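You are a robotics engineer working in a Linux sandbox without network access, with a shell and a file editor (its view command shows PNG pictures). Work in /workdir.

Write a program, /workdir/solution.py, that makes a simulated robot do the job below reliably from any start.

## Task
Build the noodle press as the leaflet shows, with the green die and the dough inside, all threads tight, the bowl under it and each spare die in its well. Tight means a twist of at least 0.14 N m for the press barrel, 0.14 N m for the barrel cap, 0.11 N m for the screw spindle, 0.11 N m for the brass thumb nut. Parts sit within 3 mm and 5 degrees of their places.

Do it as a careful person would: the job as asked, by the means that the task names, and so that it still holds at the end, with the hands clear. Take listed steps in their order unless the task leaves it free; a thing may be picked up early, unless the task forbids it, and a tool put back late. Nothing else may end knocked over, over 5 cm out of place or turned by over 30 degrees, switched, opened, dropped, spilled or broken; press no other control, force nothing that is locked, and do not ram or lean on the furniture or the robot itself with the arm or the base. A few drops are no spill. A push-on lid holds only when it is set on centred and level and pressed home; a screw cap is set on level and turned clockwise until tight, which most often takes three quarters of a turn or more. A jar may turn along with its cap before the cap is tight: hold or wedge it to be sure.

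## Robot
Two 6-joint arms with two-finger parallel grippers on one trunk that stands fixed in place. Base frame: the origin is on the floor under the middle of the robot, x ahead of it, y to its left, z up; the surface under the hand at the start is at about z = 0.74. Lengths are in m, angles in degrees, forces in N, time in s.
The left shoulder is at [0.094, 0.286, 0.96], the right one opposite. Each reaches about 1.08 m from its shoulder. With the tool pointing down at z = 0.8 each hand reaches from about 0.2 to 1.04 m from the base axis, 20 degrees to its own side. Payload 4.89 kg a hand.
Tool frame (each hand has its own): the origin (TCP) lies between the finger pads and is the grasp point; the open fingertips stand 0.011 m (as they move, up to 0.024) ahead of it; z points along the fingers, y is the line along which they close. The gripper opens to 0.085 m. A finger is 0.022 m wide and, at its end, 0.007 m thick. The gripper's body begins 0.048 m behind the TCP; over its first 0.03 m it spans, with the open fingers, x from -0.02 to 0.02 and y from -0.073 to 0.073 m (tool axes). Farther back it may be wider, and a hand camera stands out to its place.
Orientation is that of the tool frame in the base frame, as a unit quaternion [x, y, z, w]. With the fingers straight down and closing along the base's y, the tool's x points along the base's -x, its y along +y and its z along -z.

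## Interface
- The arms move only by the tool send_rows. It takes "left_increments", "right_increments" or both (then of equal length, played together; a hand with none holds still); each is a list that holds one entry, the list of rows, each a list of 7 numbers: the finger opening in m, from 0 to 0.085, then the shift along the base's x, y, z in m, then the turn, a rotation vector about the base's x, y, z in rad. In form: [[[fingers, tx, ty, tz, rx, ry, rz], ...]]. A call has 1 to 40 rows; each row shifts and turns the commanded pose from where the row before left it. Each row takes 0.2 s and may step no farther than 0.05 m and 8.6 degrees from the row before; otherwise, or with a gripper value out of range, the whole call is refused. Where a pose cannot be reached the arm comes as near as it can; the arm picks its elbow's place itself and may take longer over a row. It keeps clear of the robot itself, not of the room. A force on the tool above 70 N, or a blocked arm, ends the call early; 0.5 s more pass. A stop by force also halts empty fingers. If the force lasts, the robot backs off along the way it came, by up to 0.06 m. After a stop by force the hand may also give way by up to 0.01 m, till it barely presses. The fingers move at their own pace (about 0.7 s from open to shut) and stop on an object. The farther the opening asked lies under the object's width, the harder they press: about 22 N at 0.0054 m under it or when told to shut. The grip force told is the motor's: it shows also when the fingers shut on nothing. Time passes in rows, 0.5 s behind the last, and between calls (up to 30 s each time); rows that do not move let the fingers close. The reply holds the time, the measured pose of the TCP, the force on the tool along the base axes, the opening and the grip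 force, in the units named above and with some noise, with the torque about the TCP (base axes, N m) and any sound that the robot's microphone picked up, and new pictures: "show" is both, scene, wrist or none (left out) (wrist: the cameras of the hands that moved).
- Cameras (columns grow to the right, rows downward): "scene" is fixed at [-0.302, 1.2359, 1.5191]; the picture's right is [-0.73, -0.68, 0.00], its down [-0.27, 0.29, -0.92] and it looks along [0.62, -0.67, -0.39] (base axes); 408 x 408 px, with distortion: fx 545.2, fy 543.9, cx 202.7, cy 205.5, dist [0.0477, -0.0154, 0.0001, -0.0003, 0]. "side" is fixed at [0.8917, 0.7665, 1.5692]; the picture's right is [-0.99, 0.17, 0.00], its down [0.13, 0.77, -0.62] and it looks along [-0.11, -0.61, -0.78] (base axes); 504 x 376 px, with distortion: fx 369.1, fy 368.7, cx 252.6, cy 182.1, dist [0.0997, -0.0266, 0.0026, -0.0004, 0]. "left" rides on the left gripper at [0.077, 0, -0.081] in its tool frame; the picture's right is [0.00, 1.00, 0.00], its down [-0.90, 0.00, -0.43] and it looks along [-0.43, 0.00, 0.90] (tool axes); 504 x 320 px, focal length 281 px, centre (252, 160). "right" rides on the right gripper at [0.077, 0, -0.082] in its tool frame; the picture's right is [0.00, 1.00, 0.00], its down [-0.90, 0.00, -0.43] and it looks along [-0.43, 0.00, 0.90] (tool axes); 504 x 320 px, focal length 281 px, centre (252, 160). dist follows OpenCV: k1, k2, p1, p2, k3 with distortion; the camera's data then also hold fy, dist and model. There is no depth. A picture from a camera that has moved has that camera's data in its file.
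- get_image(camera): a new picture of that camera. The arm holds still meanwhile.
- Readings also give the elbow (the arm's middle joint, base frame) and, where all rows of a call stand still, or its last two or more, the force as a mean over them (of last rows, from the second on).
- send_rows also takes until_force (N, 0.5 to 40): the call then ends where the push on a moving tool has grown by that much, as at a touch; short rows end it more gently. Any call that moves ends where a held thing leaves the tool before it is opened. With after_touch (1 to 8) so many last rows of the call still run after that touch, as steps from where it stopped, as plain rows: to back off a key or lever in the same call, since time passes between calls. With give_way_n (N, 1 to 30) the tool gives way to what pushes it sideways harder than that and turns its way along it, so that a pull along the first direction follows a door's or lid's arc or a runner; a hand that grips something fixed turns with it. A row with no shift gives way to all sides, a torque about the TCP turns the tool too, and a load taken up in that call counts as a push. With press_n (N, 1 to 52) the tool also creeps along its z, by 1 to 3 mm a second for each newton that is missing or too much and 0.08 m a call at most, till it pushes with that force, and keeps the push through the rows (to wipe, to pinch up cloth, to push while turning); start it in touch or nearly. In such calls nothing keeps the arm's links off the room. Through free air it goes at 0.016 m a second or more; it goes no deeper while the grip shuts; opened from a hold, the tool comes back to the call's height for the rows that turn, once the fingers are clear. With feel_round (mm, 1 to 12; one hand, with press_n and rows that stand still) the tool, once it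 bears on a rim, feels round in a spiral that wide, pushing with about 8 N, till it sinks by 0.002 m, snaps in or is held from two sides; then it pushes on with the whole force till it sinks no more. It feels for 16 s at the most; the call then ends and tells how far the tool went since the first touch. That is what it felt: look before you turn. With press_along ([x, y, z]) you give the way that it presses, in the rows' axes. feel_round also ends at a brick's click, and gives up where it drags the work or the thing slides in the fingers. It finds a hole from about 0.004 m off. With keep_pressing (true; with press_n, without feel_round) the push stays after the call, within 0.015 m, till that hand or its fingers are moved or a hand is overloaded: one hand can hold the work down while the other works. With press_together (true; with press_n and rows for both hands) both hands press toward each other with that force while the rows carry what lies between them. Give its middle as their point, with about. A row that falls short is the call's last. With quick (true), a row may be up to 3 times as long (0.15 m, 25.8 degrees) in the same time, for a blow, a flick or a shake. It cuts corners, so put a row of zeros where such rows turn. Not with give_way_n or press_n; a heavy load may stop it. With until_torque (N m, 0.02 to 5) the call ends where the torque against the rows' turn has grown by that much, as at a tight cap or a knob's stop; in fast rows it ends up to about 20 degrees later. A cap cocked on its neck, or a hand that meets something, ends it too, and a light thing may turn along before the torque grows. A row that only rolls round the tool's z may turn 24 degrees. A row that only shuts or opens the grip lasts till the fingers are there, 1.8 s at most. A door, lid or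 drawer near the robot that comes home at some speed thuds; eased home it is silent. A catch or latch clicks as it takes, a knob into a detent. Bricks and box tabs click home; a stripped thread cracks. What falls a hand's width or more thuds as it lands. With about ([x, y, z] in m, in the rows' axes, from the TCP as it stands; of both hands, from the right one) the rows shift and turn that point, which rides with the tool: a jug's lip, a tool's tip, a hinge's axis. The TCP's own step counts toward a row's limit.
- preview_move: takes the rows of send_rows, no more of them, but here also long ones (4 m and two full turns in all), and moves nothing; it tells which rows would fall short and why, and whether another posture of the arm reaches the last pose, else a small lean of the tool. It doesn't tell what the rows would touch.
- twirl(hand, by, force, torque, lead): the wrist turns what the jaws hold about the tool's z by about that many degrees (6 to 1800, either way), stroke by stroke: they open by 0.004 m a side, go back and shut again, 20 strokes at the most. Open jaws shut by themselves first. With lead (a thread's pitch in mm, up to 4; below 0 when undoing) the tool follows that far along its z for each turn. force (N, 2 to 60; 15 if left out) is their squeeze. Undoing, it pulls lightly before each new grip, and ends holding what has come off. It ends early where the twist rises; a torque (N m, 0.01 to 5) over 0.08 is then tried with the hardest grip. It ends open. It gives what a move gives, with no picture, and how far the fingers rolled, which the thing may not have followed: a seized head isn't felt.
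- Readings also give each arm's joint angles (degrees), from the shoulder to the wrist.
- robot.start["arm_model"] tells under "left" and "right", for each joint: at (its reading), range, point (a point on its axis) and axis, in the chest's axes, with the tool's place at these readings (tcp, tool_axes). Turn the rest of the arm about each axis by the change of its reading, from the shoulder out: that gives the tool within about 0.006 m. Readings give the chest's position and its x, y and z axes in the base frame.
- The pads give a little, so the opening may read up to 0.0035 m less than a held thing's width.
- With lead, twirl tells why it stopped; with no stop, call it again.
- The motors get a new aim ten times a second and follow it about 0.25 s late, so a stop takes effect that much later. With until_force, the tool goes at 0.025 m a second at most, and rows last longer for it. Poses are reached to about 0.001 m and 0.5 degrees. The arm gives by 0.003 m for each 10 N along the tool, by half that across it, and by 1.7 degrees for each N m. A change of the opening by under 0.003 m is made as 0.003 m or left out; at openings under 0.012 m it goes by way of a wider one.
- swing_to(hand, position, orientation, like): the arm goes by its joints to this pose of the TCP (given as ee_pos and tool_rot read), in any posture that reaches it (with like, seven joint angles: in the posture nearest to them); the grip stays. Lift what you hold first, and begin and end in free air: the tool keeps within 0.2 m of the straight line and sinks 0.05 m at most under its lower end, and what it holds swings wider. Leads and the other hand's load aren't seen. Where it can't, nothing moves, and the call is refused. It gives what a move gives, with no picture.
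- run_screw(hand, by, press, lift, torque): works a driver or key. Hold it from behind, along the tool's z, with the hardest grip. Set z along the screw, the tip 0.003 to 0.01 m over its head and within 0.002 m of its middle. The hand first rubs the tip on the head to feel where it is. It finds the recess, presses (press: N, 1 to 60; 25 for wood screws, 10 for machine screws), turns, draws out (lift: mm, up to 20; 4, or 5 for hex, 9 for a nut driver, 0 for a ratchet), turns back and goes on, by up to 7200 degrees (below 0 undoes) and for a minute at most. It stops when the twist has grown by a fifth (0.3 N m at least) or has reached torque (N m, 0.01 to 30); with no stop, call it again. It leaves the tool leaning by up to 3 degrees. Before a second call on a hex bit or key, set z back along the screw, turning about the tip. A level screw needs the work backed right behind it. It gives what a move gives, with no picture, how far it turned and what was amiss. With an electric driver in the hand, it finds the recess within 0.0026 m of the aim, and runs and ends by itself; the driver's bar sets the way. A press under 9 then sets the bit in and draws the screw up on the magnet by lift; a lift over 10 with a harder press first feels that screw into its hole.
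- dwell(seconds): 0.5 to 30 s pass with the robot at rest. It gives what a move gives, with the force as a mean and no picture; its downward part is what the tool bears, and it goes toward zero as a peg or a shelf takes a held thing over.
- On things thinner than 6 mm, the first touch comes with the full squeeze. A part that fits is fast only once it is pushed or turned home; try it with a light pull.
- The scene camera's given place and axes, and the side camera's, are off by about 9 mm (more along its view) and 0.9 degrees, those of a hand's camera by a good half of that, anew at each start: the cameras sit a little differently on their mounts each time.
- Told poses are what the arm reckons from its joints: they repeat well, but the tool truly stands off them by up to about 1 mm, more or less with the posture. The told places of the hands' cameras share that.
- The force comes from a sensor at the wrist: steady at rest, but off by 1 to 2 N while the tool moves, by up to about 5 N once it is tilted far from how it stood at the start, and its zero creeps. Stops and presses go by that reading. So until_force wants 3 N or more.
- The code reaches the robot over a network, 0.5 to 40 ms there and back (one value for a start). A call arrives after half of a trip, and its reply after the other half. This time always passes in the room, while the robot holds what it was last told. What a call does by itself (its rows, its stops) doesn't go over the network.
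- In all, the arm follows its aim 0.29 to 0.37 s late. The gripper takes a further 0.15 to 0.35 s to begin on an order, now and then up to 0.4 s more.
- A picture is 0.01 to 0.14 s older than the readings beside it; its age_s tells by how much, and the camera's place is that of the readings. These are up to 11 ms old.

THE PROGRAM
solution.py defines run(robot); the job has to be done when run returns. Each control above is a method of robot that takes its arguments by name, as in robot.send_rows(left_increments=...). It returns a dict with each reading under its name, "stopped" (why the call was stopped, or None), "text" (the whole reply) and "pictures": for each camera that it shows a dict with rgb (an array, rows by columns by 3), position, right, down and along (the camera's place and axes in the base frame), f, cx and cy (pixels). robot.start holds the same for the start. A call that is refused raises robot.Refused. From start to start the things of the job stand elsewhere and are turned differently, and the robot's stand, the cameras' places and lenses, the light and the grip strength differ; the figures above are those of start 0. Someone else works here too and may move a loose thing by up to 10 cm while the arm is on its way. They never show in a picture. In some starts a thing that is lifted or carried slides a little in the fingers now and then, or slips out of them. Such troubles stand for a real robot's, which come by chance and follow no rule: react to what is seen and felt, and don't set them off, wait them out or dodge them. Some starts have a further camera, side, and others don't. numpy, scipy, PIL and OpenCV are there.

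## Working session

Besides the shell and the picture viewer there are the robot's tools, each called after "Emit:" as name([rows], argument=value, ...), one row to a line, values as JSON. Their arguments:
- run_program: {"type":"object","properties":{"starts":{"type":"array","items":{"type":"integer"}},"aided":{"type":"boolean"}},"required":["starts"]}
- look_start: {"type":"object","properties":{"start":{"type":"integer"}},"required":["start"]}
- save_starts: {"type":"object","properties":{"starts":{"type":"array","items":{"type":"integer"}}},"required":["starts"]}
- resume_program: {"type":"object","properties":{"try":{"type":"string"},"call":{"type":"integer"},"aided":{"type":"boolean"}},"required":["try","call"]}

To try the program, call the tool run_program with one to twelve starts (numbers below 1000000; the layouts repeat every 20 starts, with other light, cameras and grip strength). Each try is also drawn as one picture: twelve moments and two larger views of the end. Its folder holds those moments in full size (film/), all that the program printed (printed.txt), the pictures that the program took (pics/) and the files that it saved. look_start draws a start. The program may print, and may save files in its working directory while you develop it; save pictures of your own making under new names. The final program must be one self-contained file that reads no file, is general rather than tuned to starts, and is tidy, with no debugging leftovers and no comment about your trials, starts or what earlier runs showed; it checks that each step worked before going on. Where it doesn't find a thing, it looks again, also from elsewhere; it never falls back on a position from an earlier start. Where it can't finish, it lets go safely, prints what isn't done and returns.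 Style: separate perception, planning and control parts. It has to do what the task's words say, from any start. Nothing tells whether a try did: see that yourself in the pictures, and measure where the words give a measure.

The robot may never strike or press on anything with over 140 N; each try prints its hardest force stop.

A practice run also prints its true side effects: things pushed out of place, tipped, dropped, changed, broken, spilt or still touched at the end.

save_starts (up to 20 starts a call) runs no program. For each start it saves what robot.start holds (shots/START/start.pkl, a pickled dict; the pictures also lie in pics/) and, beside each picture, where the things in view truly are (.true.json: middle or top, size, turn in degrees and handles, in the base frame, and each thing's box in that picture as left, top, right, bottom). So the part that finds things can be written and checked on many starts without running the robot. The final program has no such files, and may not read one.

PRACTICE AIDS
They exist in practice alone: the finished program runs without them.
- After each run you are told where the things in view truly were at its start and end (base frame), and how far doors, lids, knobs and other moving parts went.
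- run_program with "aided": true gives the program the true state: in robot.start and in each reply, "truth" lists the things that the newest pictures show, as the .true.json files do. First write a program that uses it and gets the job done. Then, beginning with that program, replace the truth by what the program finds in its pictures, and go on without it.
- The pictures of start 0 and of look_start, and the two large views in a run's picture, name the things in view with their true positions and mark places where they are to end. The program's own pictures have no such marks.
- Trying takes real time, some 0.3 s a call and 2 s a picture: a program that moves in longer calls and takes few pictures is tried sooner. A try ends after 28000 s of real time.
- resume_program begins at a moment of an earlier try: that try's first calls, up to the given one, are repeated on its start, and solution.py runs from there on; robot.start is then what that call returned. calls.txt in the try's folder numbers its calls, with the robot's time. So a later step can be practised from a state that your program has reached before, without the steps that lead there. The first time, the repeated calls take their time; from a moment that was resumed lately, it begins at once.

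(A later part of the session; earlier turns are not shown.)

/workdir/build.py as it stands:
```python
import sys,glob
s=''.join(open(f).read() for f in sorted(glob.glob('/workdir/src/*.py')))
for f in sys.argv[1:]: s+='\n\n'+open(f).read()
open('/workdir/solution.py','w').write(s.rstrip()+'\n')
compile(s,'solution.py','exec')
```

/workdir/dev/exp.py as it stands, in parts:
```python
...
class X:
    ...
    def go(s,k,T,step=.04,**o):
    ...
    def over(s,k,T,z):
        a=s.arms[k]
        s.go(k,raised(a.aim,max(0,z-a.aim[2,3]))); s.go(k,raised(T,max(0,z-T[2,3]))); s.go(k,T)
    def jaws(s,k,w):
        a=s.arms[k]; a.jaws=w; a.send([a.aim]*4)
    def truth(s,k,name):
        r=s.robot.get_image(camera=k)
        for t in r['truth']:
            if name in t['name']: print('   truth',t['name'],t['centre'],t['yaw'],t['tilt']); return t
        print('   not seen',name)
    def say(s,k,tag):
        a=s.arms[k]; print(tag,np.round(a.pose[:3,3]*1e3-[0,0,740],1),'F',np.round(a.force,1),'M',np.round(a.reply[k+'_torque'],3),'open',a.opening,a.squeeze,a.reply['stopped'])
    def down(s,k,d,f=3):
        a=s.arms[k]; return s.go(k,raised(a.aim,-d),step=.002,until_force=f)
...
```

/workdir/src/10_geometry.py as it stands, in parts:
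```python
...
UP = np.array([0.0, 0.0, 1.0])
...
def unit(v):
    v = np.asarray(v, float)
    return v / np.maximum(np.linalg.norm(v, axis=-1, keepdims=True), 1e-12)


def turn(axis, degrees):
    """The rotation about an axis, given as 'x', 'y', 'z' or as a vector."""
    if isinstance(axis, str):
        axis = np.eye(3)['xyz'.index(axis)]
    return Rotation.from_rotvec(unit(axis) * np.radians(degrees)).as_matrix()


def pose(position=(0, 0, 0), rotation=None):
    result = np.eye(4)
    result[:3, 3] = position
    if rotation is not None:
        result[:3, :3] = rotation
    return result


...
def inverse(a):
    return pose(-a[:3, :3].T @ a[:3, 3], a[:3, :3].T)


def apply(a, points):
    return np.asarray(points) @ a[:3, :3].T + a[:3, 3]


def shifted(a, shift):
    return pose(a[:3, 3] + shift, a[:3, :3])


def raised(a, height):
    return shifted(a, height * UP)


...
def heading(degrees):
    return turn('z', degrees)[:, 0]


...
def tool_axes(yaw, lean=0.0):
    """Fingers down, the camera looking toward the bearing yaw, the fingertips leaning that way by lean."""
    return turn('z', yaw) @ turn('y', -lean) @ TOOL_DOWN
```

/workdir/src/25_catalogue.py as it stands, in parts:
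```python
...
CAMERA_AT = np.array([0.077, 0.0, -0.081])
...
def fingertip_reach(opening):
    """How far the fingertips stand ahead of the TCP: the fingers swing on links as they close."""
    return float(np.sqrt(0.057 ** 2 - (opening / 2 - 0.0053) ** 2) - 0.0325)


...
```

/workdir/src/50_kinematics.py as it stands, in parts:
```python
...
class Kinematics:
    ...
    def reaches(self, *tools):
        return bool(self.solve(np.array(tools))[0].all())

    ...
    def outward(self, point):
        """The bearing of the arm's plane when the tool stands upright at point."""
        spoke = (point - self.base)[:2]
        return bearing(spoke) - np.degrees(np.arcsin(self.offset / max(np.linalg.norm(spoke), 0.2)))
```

Emit:
resume_program(try="013_start10", call=263, aided=true)

```text
start 10: the program ran to its end; ended at 857 s after 63 calls; force stops 0; side effects: np nut is still touched; picture: runs/014_start10/film.png
truly, at the start (base frame, m): noodle press stand middle [0.694, 0.009, 0.79], turned -98.0 degrees; enamel bowl middle [0.448, 0.287, 0.762], turned 17.0 degrees; green noodle die middle [0.336, -0.277, 0.746], turned -178.0 degrees; white noodle die middle [0.538, -0.059, 0.746], turned -110.0 degrees; orange noodle die middle [0.678, -0.322, 0.746], turned 68.0 degrees; blue noodle die middle [0.405, -0.068, 0.746], turned 162.0 degrees; rice dough middle [0.64, 0.426, 0.761], turned -7.0 degrees; brass piston middle [0.508, 0.132, 0.754], turned 145.0 degrees; red hand wheel middle [0.531, -0.412, 0.746], turned 104.0 degrees; press barrel middle [0.613, 0.25, 0.767], turned 17.0 degrees; barrel cap middle [0.728, 0.215, 0.754], turned -61.0 degrees; screw spindle middle [0.532, 0.004, 0.752], turned 157.0 degrees; brass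 thumb nut middle [0.409, 0.071, 0.749], turned -80.0 degrees; spindle holder middle [0.535, -0.19, 0.755], turned -90.0 degrees; green saucer middle [0.67, 0.35, 0.743], turned -90.0 degrees; leaflet middle [0.944, -0.24, 0.873], turned -87.0 degrees
truly, at the end (base frame, m): noodle press stand middle [0.693, 0.008, 0.79], turned -99.0 degrees; enamel bowl middle [0.448, 0.287, 0.762], turned 17.0 degrees; white noodle die middle [0.618, -0.08, 0.762], turned -26.0 degrees; orange noodle die middle [0.677, -0.089, 0.762], turned 151.0 degrees; blue noodle die middle [0.737, -0.098, 0.762], turned -114.0 degrees; red hand wheel middle [0.698, 0.043, 0.994], turned 175.0 degrees; press barrel middle [0.698, 0.043, 0.875], turned -163.0 degrees; barrel cap middle [0.698, 0.043, 0.923], turned -70.0 degrees; screw spindle middle [0.698, 0.043, 0.967], turned 80.0 degrees; brass thumb nut middle [0.698, 0.043, 1.009], turned -97.0 degrees; spindle holder middle [0.535, -0.19, 0.755], turned -90.0 degrees; green saucer middle [0.67, 0.35, 0.743], turned -90.0 degrees; leaflet middle [0.944, -0.24, 0.873], turned -87.0 degrees
4 116.2 0.04 [-82.0, -179.0, -67.0, -162.0, -99.0] []
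8 112.6 0.16 [-83.0, -179.0, -67.0, -162.0, -99.0] []
12 108.6 0.1 [-87.0, -180.0, -67.0, -162.0, -99.0] []
16 104.4 0.15 [-91.0, 179.0, -67.0, -162.0, -99.0] []
20 100.7 0.18 [-94.0, 177.0, -67.0, -162.0, -99.0] []
24 96.9 0.32 [-97.0, 175.0, -70.0, -163.0, -99.0] []
28 92.9 0.48 [-97.0, 175.0, -70.0, -163.0, -99.0] []
32 88.9 0.33 [-97.0, 175.0, -70.0, -163.0, -99.0] []
36 84.7 0.28 [-97.0, 175.0, -70.0, -163.0, -99.0] []
40 80.8 0.2 [-97.0, 175.0, -70.0, -163.0, -99.0] []
44 76.6 0.12 [-97.0, 175.0, -70.0, -163.0, -99.0] []
48 72.3 -0.01 [-97.0, 175.0, -70.0, -163.0, -99.0] []
52 68.7 0.19 [-97.0, 175.0, -70.0, -163.0, -99.0] []
56 65.0 0.43 [-97.0, 175.0, -70.0, -163.0, -99.0] []
60 61.1 0.39 [-97.0, 175.0, -70.0, -163.0, -99.0] []
64 56.8 0.32 [-97.0, 175.0, -70.0, -163.0, -99.0] []
68 52.5 0.24 [-97.0, 175.0, -70.0, -163.0, -99.0] []
72 48.4 0.16 [-97.0, 175.0, -70.0, -163.0, -99.0] []
76 44.0 0.02 [-97.0, 175.0, -70.0, -163.0, -99.0] []
80 40.3 0.08 [-97.0, 175.0, -70.0, -163.0, -99.0] []
84 36.8 0.31 [-97.0, 175.0, -70.0, -163.0, -99.0] []
88 33.2 0.49 [-97.0, 175.0, -70.0, -163.0, -99.0] []
92 29.0 0.35 [-97.0, 175.0, -70.0, -163.0, -99.0] []
96 24.6 0.24 [-97.0, 175.0, -70.0, -163.0, -99.0] []
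100 20.7 0.19 [-97.0, 175.0, -70.0, -163.0, -99.0] []
104 16.4 0.13 [-97.0, 175.0, -70.0, -163.0, -99.0] []
108 12.4 -0.02 [-97.0, 175.0, -70.0, -163.0, -99.0] []
112 8.5 0.2 [-97.0, 175.0, -70.0, -163.0, -99.0] []
116 5.2 0.42 [-97.0, 175.0, -70.0, -163.0, -99.0] []
120 0.6 0.38 [-97.0, 175.0, -70.0, -163.0, -99.0] []
```

```bash
cd /workdir
cat > dev/e8.py <<'EOF'
def run(robot):
    x=X(robot); R,L='right','left'
    x.over(R,pose([.35,-.55,1.04],tool_axes(0)),1.04)
    ST=pose([.693,.008,Z],turn('z',-98.6)); a=x.arms[L]
    # grip in the bowl frame, wall at -y
    slope=9.5; Rg=turn('x',slope)@tool_axes(0); tip=np.array([0,-.052,.028]); G=pose(tip-Rg[:,2]*fingertip_reach(.003),Rg)
    B=pose([.448,.287,Z],turn('z',-98.6)); a.jaws=.02
    x.over(L,shifted(B@G,-.05*(B@G)[:3,2]),1.0); x.go(L,B@G); x.jaws(L,0); x.say(L,'grip'); x.truth(L,'bowl')
    x.go(L,raised(a.aim,.1)); x.truth(L,'bowl')
    x.over(L,ST@pose([-.035,-.1,.027])@G,.95); x.truth(L,'bowl')
    x.go(L,ST@pose([-.035,-.025,.027])@G,step=.01); x.say(L,'in'); x.truth(L,'bowl')
    x.down(L,.015); x.say(L,'touch'); x.jaws(L,.014); x.go(L,shifted(a.aim,-.06*a.aim[:3,2])); x.truth(L,'bowl'); x.truth(L,'stand')
    a.jaws=.06; P=lambda y,z=.048: ST@pose([-.035,y-.0577,z+fingertip_reach(.06)],tool_axes(90))
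    x.go(L,raised(P(-.035),.06)); x.go(L,P(-.035)); x.truth(L,'bowl')
    for y in(-.01,0): x.go(L,P(y),step=.003); x.say(L,'pushed'); t=x.truth(L,'bowl'); print(apply(inverse(ST),t['centre'])*1e3)
    x.go(L,P(.01),step=.001,until_force=3); x.say(L,'pushed'); t=x.truth(L,'bowl'); print(apply(inverse(ST),t['centre'])*1e3,apply(inverse(ST),a.pose[:3,3])*1e3); x.truth(L,'stand')
    x.go(L,P(-.01)); x.go(L,raised(P(-.01),.08)); t=x.truth(L,'bowl');print(apply(inverse(ST),t['centre'])*1e3); x.truth(L,'green noodle')
EOF
python3 build.py dev/exp.py dev/e8.py
```

```text
(no output)
```

Emit:
resume_program(try="008_start10", call=76, aided=true)

```text
start 10: the program ran to its end; ended at 185 s after 36 calls; force stops 0; side effects: none; picture: runs/015_start10/film.png
truly, at the start (base frame, m): noodle press stand middle [0.694, 0.009, 0.79], turned -98.0 degrees; enamel bowl middle [0.448, 0.287, 0.762], turned 17.0 degrees; green noodle die middle [0.336, -0.277, 0.746], turned -178.0 degrees; white noodle die middle [0.538, -0.059, 0.746], turned -110.0 degrees; orange noodle die middle [0.678, -0.322, 0.746], turned 68.0 degrees; blue noodle die middle [0.405, -0.068, 0.746], turned 162.0 degrees; rice dough middle [0.64, 0.426, 0.761], turned -7.0 degrees; brass piston middle [0.508, 0.132, 0.754], turned 145.0 degrees; red hand wheel middle [0.531, -0.412, 0.746], turned 104.0 degrees; press barrel middle [0.613, 0.25, 0.767], turned 17.0 degrees; barrel cap middle [0.728, 0.215, 0.754], turned -61.0 degrees; screw spindle middle [0.532, 0.004, 0.752], turned 157.0 degrees; brass thumb nut middle [0.409, 0.071, 0.749], turned -80.0 degrees; spindle holder middle [0.535, -0.19, 0.755], turned -90.0 degrees; green saucer middle [0.67, 0.35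, 0.743], turned -90.0 degrees; leaflet middle [0.944, -0.24, 0.873], turned -87.0 degrees
truly, at the end (base frame, m): noodle press stand middle [0.693, 0.008, 0.79], turned -99.0 degrees; enamel bowl middle [0.699, 0.042, 0.782], turned 17.0 degrees; green noodle die middle [0.698, 0.042, 0.843], turned -95.0 degrees; white noodle die middle [0.619, -0.081, 0.762], turned -26.0 degrees; orange noodle die middle [0.678, -0.089, 0.762], turned 152.0 degrees; blue noodle die middle [0.737, -0.098, 0.762], turned -114.0 degrees; rice dough middle [0.64, 0.426, 0.761], turned -7.0 degrees; brass piston middle [0.508, 0.132, 0.754], turned 145.0 degrees; red hand wheel middle [0.531, -0.412, 0.746], turned 104.0 degrees; press barrel middle [0.613, 0.25, 0.767], turned 17.0 degrees; barrel cap middle [0.728, 0.215, 0.754], turned -61.0 degrees; screw spindle middle [0.518, 0.017, 0.753], turned 144.0 degrees; brass thumb nut middle [0.409, 0.071, 0.749], turned -80.0 degrees; spindle holder middle [0.535, -0.19, 0.755], turned -90.0 degrees; green saucer middle [0.67, 0.35, 0.743], turned -90.0 degrees; leaflet middle [0.944, -0.24, 0.873], turned -87.0 degrees
grip [392.9 295.6  52.1] F [-0.7  0.2  1.3] M [-0.07 -0.14 -0.01] open 0.0043 37.6 None
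   truth enamel bowl [0.447, 0.288, 0.762] 17.0 0
   truth enamel bowl [0.447, 0.288, 0.861] 17.0 1
   truth enamel bowl [0.598, 0.058, 0.788] 17.0 1
in [618.5  55.7  79. ] F [-0.6  0.7 -0.1] M [-0.09  0.   -0.01] open 0.0043 37.8 None
   truth enamel bowl [0.672, 0.047, 0.788] 17.0 1
touch [619.   55.2  72. ] F [-0.7  0.6  1.7] M [-0.07 -0.09 -0.01] open 0.0043 37.2 stopped in row 6 (left hand): the force on the tool changed by as much as was asked; the commanded pose now lies on the row's line, as far along as the tool got
   truth enamel bowl [0.673, 0.047, 0.782] 17.0 0
   truth noodle press stand [0.693, 0.008, 0.79] -99.0 0
   truth enamel bowl [0.673, 0.047, 0.782] 17.0 0
pushed [630.4  53.3  67.1] F [-0.2  0.2  0.7] M [-0.04 -0.02 -0.01] open 0.06 0.1 None
   truth enamel bowl [0.686, 0.045, 0.782] 17.0 0
[-35.53723869 -12.45410237  42.        ]
pushed [640.6  51.9  67.2] F [-0.1  0.8  0.6] M [-0.12 -0.03 -0.01] open 0.06 0.0 None
   truth enamel bowl [0.696, 0.043, 0.782] 16.0 0
[-35.05507937  -2.26746788  42.        ]
pushed [643.7  51.1  67.2] F [-0.9  0.2  0.5] M [-0.08 -0.03 -0.04] open 0.06 0.3 stopped in row 7 (left hand): the force on the tool changed by as much as was asked; the commanded pose now lies on the row's line, as far along as the tool got
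   truth enamel bowl [0.699, 0.042, 0.782] 17.0 0
[-34.51492902   0.84833661  42.        ] [-35.24330759 -55.19066289  67.2       ]
   truth noodle press stand [0.693, 0.008, 0.79] -99.0 0
   truth enamel bowl [0.699, 0.042, 0.782] 17.0 0
[-34.51492902   0.84833661  42.        ]
   truth green noodle die [0.698, 0.042, 0.843] -95.0 0
```

```bash
cd /workdir
cat > dev/collect.py <<'EOF'
def run(robot):
    x=X(robot); out=[]
    def shot(s,tag):
        a=x.arms[s]; r=robot.get_image(camera=s); out.append((tag,s,r['pictures'][s],a.pose,a.opening,r['truth']))
    def go(s,T):
        if not x.kin[s].reaches(T): print('no reach',s,np.round(T[:3,3],2)); return False
        x.go(s,T); return True
    st=[t for t in robot.start['truth'] if 'stand' in t['name']][0]; lf=None
    c=apply(pose([*st['centre'][:2],.74],turn('z',st['yaw'])),[-.02,0,.1])
    x.over('right',pose([.35,-.55,1.04],tool_axes(0)),1.04)
    for s,g in(('left',1),('right',-1)):
        for X_,y,yaw,lean in[(.42,.12,0,-15),(.42,.41,0,-15),(.68,.41,0,-15),(.68,.13,0,-15),(.90,.12,160,-22),(.90,.39,160,-22)]:
            R=tool_axes(x.kin[s].outward(np.array([X_-.1,y*g,1]))+yaw*g if yaw else 0,lean)
            if go(s,pose(np.array([X_,y*g,1.15])-R@CAMERA_AT,R)): shot(s,'survey')
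        for o in out:
            for t in o[5]:
                if t['name']=='leaflet': lf=t
        b=x.kin[s].base; d=(c-b)*[1,1,0]; at=c-unit(d)*max(0,np.linalg.norm(d)-.85)+.06*UP; o=x.kin[s].outward(at)
        go(s,pose(at+.14*UP,tool_axes(o+135*g)))
        for yaw,lean,sh,up in[(135,-20,-.05,.05),(135,0,0,0),(45,0,0,0),(0,20,-.08,.02),(-45,0,0,0),(-90,0,-.07,.06),(-135,0,0,0)]:
            if go(s,pose(at+unit(d)*sh+up*UP,tool_axes(o+yaw*g,lean))): shot(s,'calib')
        go(s,pose([.6,.2*g,1.0],tool_axes(0)))
        if s=='right' and lf:
            R=tool_axes(lf['yaw']+90,30); go(s,pose(np.array(lf['centre'])-heading(lf['yaw']+90)*.27+.14*UP-R@CAMERA_AT,R)); shot(s,'leaflet')
        go(s,pose([.35,.55*g,1.04],tool_axes(0)))
    pickle.dump((out,robot.start['truth'],robot.start['arm_model']),open('data.pkl','wb'))
EOF
python3 build.py dev/exp.py dev/collect.py
```

```text
(no output)
```

Emit:
run_program(starts=[100,101,102,103,104,105,106,107,108,109], aided=true)

```text
start 100: the program ran to its end; ended at 99 s after 63 calls; force stops 0; side effects: none; picture: runs/016_start100/film.png
truly, at the start (base frame, m): noodle press stand middle [0.796, 0.075, 0.79], turned -93.0 degrees; enamel bowl middle [0.629, 0.3, 0.762], turned 79.0 degrees; green noodle die middle [0.876, -0.244, 0.746], turned -134.0 degrees; white noodle die middle [0.888, -0.166, 0.746], turned -67.0 degrees; orange noodle die middle [0.794, -0.318, 0.746], turned 126.0 degrees; blue noodle die middle [0.584, -0.095, 0.746], turned 77.0 degrees; rice dough middle [0.892, 0.263, 0.761], turned 29.0 degrees; brass piston middle [0.954, 0.395, 0.754], turned 16.0 degrees; red hand wheel middle [0.61, -0.263, 0.746], turned -163.0 degrees; press barrel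 middle [0.984, 0.213, 0.767], turned 138.0 degrees; barrel cap middle [0.756, 0.519, 0.754], turned 171.0 degrees; screw spindle middle [0.829, -0.416, 0.752], turned -52.0 degrees; brass thumb nut middle [0.594, 0.075, 0.749], turned 170.0 degrees; green saucer middle [0.82, 0.4, 0.743], turned -90.0 degrees; spindle holder middle [0.685, -0.14, 0.755], turned -90.0 degrees
truly, at the end (base frame, m): noodle press stand middle [0.796, 0.075, 0.79], turned -93.0 degrees; enamel bowl middle [0.629, 0.3, 0.762], turned 79.0 degrees; green noodle die middle [0.876, -0.244, 0.746], turned -134.0 degrees; white noodle die middle [0.888, -0.166, 0.746], turned -67.0 degrees; orange noodle die middle [0.794, -0.318, 0.746], turned 126.0 degrees; blue noodle die middle [0.584, -0.095, 0.746], turned 77.0 degrees; rice dough middle [0.892, 0.263, 0.761], turned 29.0 degrees; brass piston middle [0.954, 0.395, 0.754], turned 16.0 degrees; red hand wheel middle [0.61, -0.263, 0.746], turned -163.0 degrees; press barrel middle [0.984, 0.213, 0.767], turned 138.0 degrees; barrel cap middle [0.756, 0.519, 0.754], turned 171.0 degrees; screw spindle middle [0.829, -0.416, 0.752], turned -52.0 degrees; brass thumb nut middle [0.594, 0.075, 0.749], turned 170.0 degrees

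start 101: the program ran to its end; ended at 95 s after 63 calls; force stops 0; side effects: none; picture: runs/016_start101/film.png
truly, at the start (base frame, m): noodle press stand middle [0.675, 0.059, 0.79], turned -89.0 degrees; enamel bowl middle [0.469, 0.354, 0.762], turned -32.0 degrees; green noodle die middle [0.85, 0.006, 0.746], turned 102.0 degrees; white noodle die middle [0.467, 0.045, 0.746], turned 79.0 degrees; orange noodle die middle [0.477, -0.068, 0.746], turned 121.0 degrees; blue noodle die middle [0.618, -0.228, 0.746], turned -34.0 degrees; rice dough middle [0.801, 0.236, 0.761], turned -177.0 degrees; brass piston middle [0.513, 0.116, 0.754], turned 2.0 degrees; red hand wheel middle [0.489, -0.37, 0.746], turned -1.0 degrees; press barrel middle [0.82, 0.339, 0.767], turned -147.0 degrees; barrel cap middle [0.377, 0.075, 0.754], turned -69.0 degrees; screw spindle middle [0.342, -0.126, 0.752], turned 101.0 degrees; brass thumb nut middle [0.675, -0.328, 0.749], turned 18.0 degrees; spindle holder middle [0.535, -0.19, 0.755], turned -90.0 degrees; leaflet middle [0.925, -0.269, 0.873], turned -99.0 degrees; green saucer middle [0.67, 0.35, 0.743], turned -90.0 degrees
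truly, at the end (base frame, m): noodle press stand middle [0.675, 0.059, 0.79], turned -89.0 degrees; enamel bowl middle [0.469, 0.354, 0.762], turned -32.0 degrees; green noodle die middle [0.85, 0.006, 0.746], turned 102.0 degrees; white noodle die middle [0.467, 0.045, 0.746], turned 79.0 degrees; orange noodle die middle [0.477, -0.068, 0.746], turned 121.0 degrees; blue noodle die middle [0.618, -0.228, 0.746], turned -34.0 degrees; rice dough middle [0.801, 0.236, 0.761], turned -177.0 degrees; brass piston middle [0.513, 0.116, 0.754], turned 2.0 degrees; red hand wheel middle [0.489, -0.37, 0.746], turned -1.0 degrees; press barrel middle [0.82, 0.339, 0.767], turned -147.0 degrees; barrel cap middle [0.377, 0.075, 0.754], turned -69.0 degrees; screw spindle middle [0.342, -0.126, 0.752], turned 101.0 degrees; brass thumb nut middle [0.675, -0.328, 0.749], turned 18.0 degrees

start 102: the program ran to its end; ended at 97 s after 63 calls; force stops 0; side effects: none; picture: runs/016_start102/film.png
truly, at the start (base frame, m): noodle press stand middle [0.834, 0.029, 0.79], turned -91.0 degrees; enamel bowl middle [0.695, 0.422, 0.762], turned 3.0 degrees; green noodle die middle [0.831, -0.162, 0.746], turned 155.0 degrees; white noodle die middle [0.663, -0.088, 0.746], turned -147.0 degrees; orange noodle die middle [0.812, -0.272, 0.746], turned -112.0 degrees; blue noodle die middle [0.763, -0.392, 0.746], turned -149.0 degrees; rice dough middle [1.01, 0.155, 0.761], turned -169.0 degrees; brass piston middle [0.87, 0.238, 0.754], turned 57.0 degrees; red hand wheel middle [0.661, -0.294, 0.746], turned 102.0 degrees; press barrel middle [0.574, 0.139, 0.767], turned 136.0 degrees; barrel cap middle [0.821, 0.488, 0.754], turned 55.0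 degrees; screw spindle middle [0.641, -0.413, 0.752], turned -20.0 degrees; brass thumb nut middle [0.905, -0.192, 0.749], turned 145.0 degrees; spindle holder middle [0.685, -0.19, 0.755], turned -90.0 degrees; green saucer middle [0.82, 0.35, 0.743], turned -90.0 degrees
truly, at the end (base frame, m): noodle press stand middle [0.834, 0.029, 0.79], turned -91.0 degrees; enamel bowl middle [0.695, 0.422, 0.762], turned 3.0 degrees; green noodle die middle [0.831, -0.162, 0.746], turned 155.0 degrees; white noodle die middle [0.663, -0.088, 0.746], turned -147.0 degrees; orange noodle die middle [0.812, -0.272, 0.746], turned -112.0 degrees; blue noodle die middle [0.763, -0.392, 0.746], turned -149.0 degrees; rice dough middle [1.01, 0.155, 0.761], turned -169.0 degrees; brass piston middle [0.87, 0.238, 0.754], turned 57.0 degrees; red hand wheel middle [0.661, -0.294, 0.746], turned 102.0 degrees; press barrel middle [0.574, 0.139, 0.767], turned 136.0 degrees; barrel cap middle [0.821, 0.488, 0.754], turned 55.0 degrees; screw spindle middle [0.641, -0.413, 0.752], turned -20.0 degrees; brass thumb nut middle [0.905, -0.192, 0.749], turned 145.0 degrees

start 103: the program ran to its end; ended at 95 s after 63 calls; force stops 0; side effects: none; picture: runs/016_start103/film.png
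truly, at the start (base frame, m): noodle press stand middle [0.669, -0.092, 0.79], turned -91.0 degrees; enamel bowl middle [0.338, 0.084, 0.762], turned -38.0 degrees; green noodle die middle [0.771, -0.451, 0.746], turned 59.0 degrees; white noodle die middle [0.486, -0.216, 0.746], turned 88.0 degrees; orange noodle die middle [0.862, -0.013, 0.746], turned 1.0 degrees; blue noodle die middle [0.687, -0.433, 0.746], turned 133.0 degrees; rice dough middle [0.588, 0.216, 0.761], turned -52.0 degrees; brass piston middle [0.466, 0.334, 0.754], turned -1.0 degrees; red hand wheel middle [0.389, -0.466, 0.746], turned -179.0 degrees; press barrel middle [0.751, 0.145, 0.767], turned 99.0 degrees; barrel cap middle [0.499, -0.109, 0.754], turned 4.0 degrees; screw spindle middle [0.349, -0.208, 0.752], turned -156.0 degrees; brass thumb nut middle [0.707, -0.288, 0.749], turned -51.0 degrees; spindle holder middle [0.535, -0.29, 0.755], turned -90.0 degrees; leaflet middle [0.917, -0.36, 0.873], turned -89.0 degrees; green saucer middle [0.67, 0.25, 0.743], turned -90.0 degrees
truly, at the end (base frame, m): noodle press stand middle [0.669, -0.092, 0.79], turned -91.0 degrees; enamel bowl middle [0.338, 0.084, 0.762], turned -38.0 degrees; green noodle die middle [0.771, -0.451, 0.746], turned 59.0 degrees; white noodle die middle [0.486, -0.216, 0.746], turned 88.0 degrees; orange noodle die middle [0.862, -0.013, 0.746], turned 1.0 degrees; blue noodle die middle [0.687, -0.433, 0.746], turned 133.0 degrees; rice dough middle [0.588, 0.216, 0.761], turned -52.0 degrees; brass piston middle [0.466, 0.334, 0.754], turned -1.0 degrees; red hand wheel middle [0.389, -0.466, 0.746], turned -179.0 degrees; press barrel middle [0.751, 0.145, 0.767], turned 99.0 degrees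; barrel cap middle [0.499, -0.109, 0.754], turned 4.0 degrees; screw spindle middle [0.349, -0.208, 0.752], turned -156.0 degrees; brass thumb nut middle [0.707, -0.288, 0.749], turned -51.0 degrees; spindle holder middle [0.535, -0.29, 0.755], turned -90.0 degrees

start 104: the program ran to its end; ended at 96 s after 63 calls; force stops 0; side effects: none; picture: runs/016_start104/film.png
truly, at the start (base frame, m): noodle press stand middle [0.717, -0.123, 0.79], turned 179.0 degrees; enamel bowl middle [0.485, 0.181, 0.762], turned 75.0 degrees; green noodle die middle [0.828, -0.39, 0.746], turned -63.0 degrees; white noodle die middle [0.717, -0.425, 0.746], turned 127.0 degrees; orange noodle die middle [0.63, -0.455, 0.746], turned -177.0 degrees; blue noodle die middle [0.522, -0.066, 0.746], turned -36.0 degrees; rice dough middle [0.49, 0.297, 0.761], turned -136.0 degrees; brass piston middle [0.708, 0.328, 0.754], turned -120.0 degrees; red hand wheel middle [0.438, -0.236, 0.746], turned -14.0 degrees; press barrel middle [0.785, 0.094, 0.767], turned -104.0 degrees; barrel cap middle [0.567, 0.048, 0.754], turned 57.0 degrees; screw spindle middle [0.766, -0.299, 0.752], turned -78.0 degrees; brass thumb nut middle [0.662, -0.319, 0.749], turned -30.0 degrees; spindle holder middle [0.585, -0.29, 0.755], turned -90.0 degrees; leaflet middle [0.989, -0.321, 0.873], turned -91.0 degrees; green saucer middle [0.72, 0.25, 0.743], turned -90.0 degrees
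truly, at the end (base frame, m): noodle press stand middle [0.717, -0.123, 0.79], turned 179.0 degrees; enamel bowl middle [0.485, 0.181, 0.762], turned 75.0 degrees; green noodle die middle [0.828, -0.39, 0.746], turned -63.0 degrees; white noodle die middle [0.717, -0.425, 0.746], turned 127.0 degrees; orange noodle die middle [0.63, -0.455, 0.746], turned -177.0 degrees; blue noodle die middle [0.522, -0.066, 0.746], turned -36.0 degrees; rice dough middle [0.49, 0.297, 0.761], turned -136.0 degrees; brass piston middle [0.708, 0.328, 0.754], turned -120.0 degrees; red hand wheel middle [0.438, -0.236, 0.746], turned -14.0 degrees; press barrel middle [0.785, 0.094, 0.767], turned -104.0 degrees; barrel cap middle [0.567, 0.048, 0.754], turned 57.0 degrees; screw spindle middle [0.766, -0.299, 0.752], turned -78.0 degrees; brass thumb nut middle [0.662, -0.319, 0.749], turned -30.0 degrees

start 105: the program ran to its end; ended at 96 s after 63 calls; force stops 0; side effects: none; picture: runs/016_start105/film.png
truly, at the start (base frame, m): noodle press stand middle [0.762, 0.089, 0.79], turned -91.0 degrees; enamel bowl middle [0.522, 0.167, 0.762], turned -105.0 degrees; green noodle die middle [0.462, -0.242, 0.746], turned -166.0 degrees; white noodle die middle [0.869, -0.199, 0.746], turned 22.0 degrees; orange noodle die middle [0.781, -0.272, 0.746], turned -23.0 degrees; blue noodle die middle [0.681, -0.424, 0.746], turned -55.0 degrees; rice dough middle [0.926, 0.065, 0.761], turned -113.0 degrees; brass piston middle [0.694, 0.35, 0.754], turned -13.0 degrees; red hand wheel middle [0.567, 0.007, 0.746], turned -20.0 degrees; press barrel middle [0.78, 0.456, 0.767], turned -45.0 degrees; barrel cap middle [0.928, 0.251, 0.754],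 turned 18.0 degrees; screw spindle middle [0.792, -0.113, 0.752], turned -57.0 degrees; brass thumb nut middle [0.781, -0.2, 0.749], turned 15.0 degrees; spindle holder middle [0.635, -0.19, 0.755], turned -90.0 degrees; green saucer middle [0.77, 0.35, 0.743], turned -90.0 degrees; leaflet middle [1.06, -0.188, 0.873], turned -91.0 degrees
truly, at the end (base frame, m): noodle press stand middle [0.762, 0.089, 0.79], turned -91.0 degrees; enamel bowl middle [0.522, 0.167, 0.762], turned -105.0 degrees; green noodle die middle [0.462, -0.242, 0.746], turned -166.0 degrees; white noodle die middle [0.869, -0.199, 0.746], turned 22.0 degrees; orange noodle die middle [0.781, -0.272, 0.746], turned -23.0 degrees; blue noodle die middle [0.681, -0.424, 0.746], turned -55.0 degrees; rice dough middle [0.926, 0.065, 0.761], turned -113.0 degrees; brass piston middle [0.694, 0.35, 0.754], turned -13.0 degrees; red hand wheel middle [0.567, 0.007, 0.746], turned -20.0 degrees; press barrel middle [0.78, 0.456, 0.767], turned -45.0 degrees; barrel cap middle [0.928, 0.251, 0.754], turned 18.0 degrees; screw spindle middle [0.792, -0.113, 0.752], turned -57.0 degrees; brass thumb nut middle [0.781, -0.2, 0.749], turned 15.0 degrees

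start 106: the program ran to its end; ended at 96 s after 63 calls; force stops 0; side effects: none; picture: runs/016_start106/film.png
truly, at the start (base frame, m): noodle press stand middle [0.723, -0.017, 0.79], turned -89.0 degrees; enamel bowl middle [0.609, 0.193, 0.762], turned -89.0 degrees; green noodle die middle [0.891, 0.0, 0.746], turned -117.0 degrees; white noodle die middle [0.837, -0.222, 0.746], turned -112.0 degrees; orange noodle die middle [0.71, -0.218, 0.746], turned 143.0 degrees; blue noodle die middle [0.551, 0.047, 0.746], turned -30.0 degrees; rice dough middle [0.466, 0.095, 0.761], turned -69.0 degrees; brass piston middle [0.589, 0.317, 0.754], turned -157.0 degrees; red hand wheel middle [0.49, -0.392, 0.746], turned 63.0 degrees; press barrel middle [0.871, 0.172, 0.767], turned -94.0 degrees; barrel cap middle [0.422, 0.194, 0.754], turned -168.0 degrees; screw spindle middle [0.468, -0.151, 0.752], turned -67.0 degrees; brass thumb nut middle [0.572, -0.129, 0.749], turned 37.0 degrees; green saucer middle [0.72, 0.3, 0.743], turned -90.0 degrees; spindle holder middle [0.585, -0.24, 0.755], turned -90.0 degrees
truly, at the end (base frame, m): noodle press stand middle [0.723, -0.017, 0.79], turned -89.0 degrees; enamel bowl middle [0.609, 0.193, 0.762], turned -89.0 degrees; green noodle die middle [0.891, 0.0, 0.746], turned -117.0 degrees; white noodle die middle [0.837, -0.222, 0.746], turned -112.0 degrees; orange noodle die middle [0.71, -0.218, 0.746], turned 143.0 degrees; blue noodle die middle [0.551, 0.047, 0.746], turned -30.0 degrees; rice dough middle [0.466, 0.095, 0.761], turned -69.0 degrees; brass piston middle [0.589, 0.317, 0.754], turned -157.0 degrees; red hand wheel middle [0.49, -0.392, 0.746], turned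 63.0 degrees; press barrel middle [0.871, 0.172, 0.767], turned -94.0 degrees; barrel cap middle [0.422, 0.194, 0.754], turned -168.0 degrees; screw spindle middle [0.468, -0.151, 0.752], turned -67.0 degrees; brass thumb nut middle [0.572, -0.129, 0.749], turned 37.0 degrees

start 107: the program ran to its end; ended at 98 s after 63 calls; force stops 0; side effects: none; picture: runs/016_start107/film.png
truly, at the start (base frame, m): noodle press stand middle [0.697, -0.061, 0.79], turned 14.0 degrees; enamel bowl middle [0.562, 0.152, 0.762], turned -89.0 degrees; green noodle die middle [0.773, -0.375, 0.746], turned -51.0 degrees; white noodle die middle [0.531, -0.229, 0.746], turned -17.0 degrees; orange noodle die middle [0.431, -0.222, 0.746], turned -138.0 degrees; blue noodle die middle [0.731, -0.277, 0.746], turned -44.0 degrees; rice dough middle [1.004, 0.098, 0.761], turned 97.0 degrees; brass piston middle [0.453, 0.082, 0.754], turned -141.0 degrees; red hand wheel middle [0.597, -0.442, 0.746], turned 179.0 degrees; press barrel middle [0.905, 0.36, 0.767], turned 5.0 degrees; barrel cap middle [0.53, 0.329, 0.754], turned -108.0 degrees; screw spindle middle [0.834, -0.285, 0.752], turned 146.0 degrees; brass thumb nut middle [0.706, -0.373, 0.749], turned -81.0 degrees; spindle holder middle [0.635, -0.29, 0.755], turned -90.0 degrees; green saucer middle [0.77, 0.25, 0.743], turned -90.0 degrees
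truly, at the end (base frame, m): noodle press stand middle [0.697, -0.061, 0.79], turned 14.0 degrees; enamel bowl middle [0.562, 0.152, 0.762], turned -89.0 degrees; green noodle die middle [0.773, -0.375, 0.746], turned -51.0 degrees; white noodle die middle [0.531, -0.229, 0.746], turned -17.0 degrees; orange noodle die middle [0.431, -0.222, 0.746], turned -138.0 degrees; blue noodle die middle [0.731, -0.277, 0.746], turned -44.0 degrees; rice dough middle [1.004, 0.098, 0.761], turned 97.0 degrees; brass piston middle [0.453, 0.082, 0.754], turned -141.0 degrees; red hand wheel middle [0.597, -0.442, 0.746], turned 179.0 degrees; press barrel middle [0.905, 0.36, 0.767], turned 5.0 degrees; barrel cap middle [0.53, 0.329, 0.754], turned -108.0 degrees; screw spindle middle [0.834, -0.285, 0.752], turned 146.0 degrees; brass thumb nut middle [0.706, -0.373, 0.749], turned -81.0 degrees

start 108: the program ran to its end; ended at 96 s after 63 calls; force stops 0; side effects: none; picture: runs/016_start108/film.png
truly, at the start (base frame, m): noodle press stand middle [0.78, 0.002, 0.79], turned -91.0 degrees; enamel bowl middle [0.604, 0.391, 0.762], turned -108.0 degrees; green noodle die middle [0.786, -0.441, 0.746], turned -177.0 degrees; white noodle die middle [0.752, -0.209, 0.746], turned 161.0 degrees; orange noodle die middle [0.618, -0.075, 0.746], turned 26.0 degrees; blue noodle die middle [0.86, -0.365, 0.746], turned 158.0 degrees; rice dough middle [0.762, 0.4, 0.761], turned 101.0 degrees; brass piston middle [0.995, 0.196, 0.754], turned 173.0 degrees; red hand wheel middle [0.604, -0.451, 0.746], turned 137.0 degrees; press barrel middle [0.539, 0.035, 0.767], turned -112.0 degrees; barrel cap middle [0.665, 0.211, 0.754], turned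 -54.0 degrees; screw spindle middle [0.515, -0.102, 0.752], turned -74.0 degrees; brass thumb nut middle [0.828, -0.276, 0.749], turned 74.0 degrees; spindle holder middle [0.635, -0.24, 0.755], turned -90.0 degrees; green saucer middle [0.77, 0.3, 0.743], turned -90.0 degrees
truly, at the end (base frame, m): noodle press stand middle [0.78, 0.002, 0.79], turned -91.0 degrees; enamel bowl middle [0.604, 0.391, 0.762], turned -108.0 degrees; green noodle die middle [0.786, -0.441, 0.746], turned -177.0 degrees; white noodle die middle [0.752, -0.209, 0.746], turned 161.0 degrees; orange noodle die middle [0.618, -0.075, 0.746], turned 26.0 degrees; blue noodle die middle [0.86, -0.365, 0.746], turned 158.0 degrees; rice dough middle [0.762, 0.4, 0.761], turned 101.0 degrees; brass piston middle [0.995, 0.196, 0.754], turned 173.0 degrees; red hand wheel middle [0.604, -0.451, 0.746], turned 137.0 degrees; press barrel middle [0.539, 0.035, 0.767], turned -112.0 degrees; barrel cap middle [0.665, 0.211, 0.754], turned -54.0 degrees; screw spindle middle [0.515, -0.102, 0.752], turned -74.0 degrees; brass thumb nut middle [0.828, -0.276, 0.749], turned 74.0 degrees

start 109: the program ran to its end; ended at 97 s after 63 calls; force stops 0; side effects: none; picture: runs/016_start109/film.png
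truly, at the start (base frame, m): noodle press stand middle [0.787, -0.122, 0.79], turned -91.0 degrees; enamel bowl middle [0.67, 0.22, 0.762], turned -90.0 degrees; green noodle die middle [0.702, -0.336, 0.746], turned -109.0 degrees; white noodle die middle [0.624, -0.315, 0.746], turned -101.0 degrees; orange noodle die middle [0.854, -0.35, 0.746], turned 85.0 degrees; blue noodle die middle [0.574, 0.032, 0.746], turned 90.0 degrees; rice dough middle [0.641, 0.037, 0.761], turned 17.0 degrees; brass piston middle [0.552, 0.304, 0.754], turned -173.0 degrees; red hand wheel middle [0.625, -0.457, 0.746], turned 55.0 degrees; press barrel middle [0.958, 0.085, 0.767], turned 145.0 degrees; barrel cap middle [0.552, 0.185, 0.754], turned 105.0 degrees; screw spindle middle [0.575, -0.112, 0.752], turned -28.0 degrees; brass thumb nut middle [0.648, -0.072, 0.749], turned 79.0 degrees; spindle holder middle [0.635, -0.24, 0.755], turned -90.0 degrees; green saucer middle [0.77, 0.3, 0.743], turned -90.0 degrees
truly, at the end (base frame, m): noodle press stand middle [0.787, -0.122, 0.79], turned -91.0 degrees; enamel bowl middle [0.67, 0.22, 0.762], turned -90.0 degrees; green noodle die middle [0.702, -0.336, 0.746], turned -109.0 degrees; white noodle die middle [0.624, -0.315, 0.746], turned -101.0 degrees; orange noodle die middle [0.854, -0.35, 0.746], turned 85.0 degrees; blue noodle die middle [0.574, 0.032, 0.746], turned 90.0 degrees; rice dough middle [0.641, 0.037, 0.761], turned 17.0 degrees; brass piston middle [0.552, 0.304, 0.754], turned -173.0 degrees; red hand wheel middle [0.625, -0.457, 0.746], turned 55.0 degrees; press barrel middle [0.958, 0.085, 0.767], turned 145.0 degrees; barrel cap middle [0.552, 0.185, 0.754], turned 105.0 degrees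; screw spindle middle [0.575, -0.112, 0.752], turned -28.0 degrees; brass thumb nut middle [0.648, -0.072, 0.749], turned 79.0 degrees
```

```bash
cd /workdir; cat runs/016_start10*/printed.txt | head; python3 - <<'EOF'
import pickle,glob,cv2,numpy as np
ims=[];lf=[]
for f in sorted(glob.glob('runs/016*/data.pkl')):
    out,truth,_=pickle.load(open(f,'rb'))
    print(f[9:17],[ (t['centre'],t['yaw']) for o in out for t in o[5] if t['name']=='leaflet'][:1], [ (t['centre'],t['yaw']) for t in out[-1][5] if 'stand' in t['name']])
    lf+=[o[2]['rgb'][::-1,::-1,::-1] for o in out if o[0]=='leaflet']
    if '103' in f: ims=[o[2]['rgb'][::-1,::-1,::-1] for o in out if o[0]=='survey']
cv2.imwrite('view/a.png',np.vstack([np.hstack(ims[i:i+3]) for i in range(0,12,3)]))
cv2.imwrite('view/b.png',np.vstack([np.hstack(lf[i:i+3]) for i in range(0,9,3)]))
EOF
```

```text
start100 [([1.046, -0.145, 0.873], -85.0)] [([0.796, 0.075, 0.79], -93.0)]
start101 [([0.925, -0.269, 0.873], -99.0)] [([0.675, 0.059, 0.79], -89.0)]
start102 [([1.056, -0.12, 0.873], -91.0)] [([0.834, 0.029, 0.79], -91.0)]
start103 [([0.917, -0.36, 0.873], -89.0)] [([0.669, -0.092, 0.79], -91.0)]
start104 [([0.989, -0.321, 0.873], -91.0)] [([0.717, -0.123, 0.79], 179.0)]
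start105 [([1.06, -0.188, 0.873], -91.0)] [([0.762, 0.089, 0.79], -91.0)]
start106 [([0.99, -0.28, 0.873], -92.0)] [([0.723, -0.017, 0.79], -89.0)]
start107 [([1.021, -0.217, 0.873], -88.0)] [([0.697, -0.061, 0.79], 14.0)]
start108 [([1.034, -0.262, 0.873], -97.0)] [([0.78, 0.002, 0.79], -91.0)]
start109 [([1.005, -0.276, 0.873], -93.0)] [([0.787, -0.122, 0.79], -91.0)]
```

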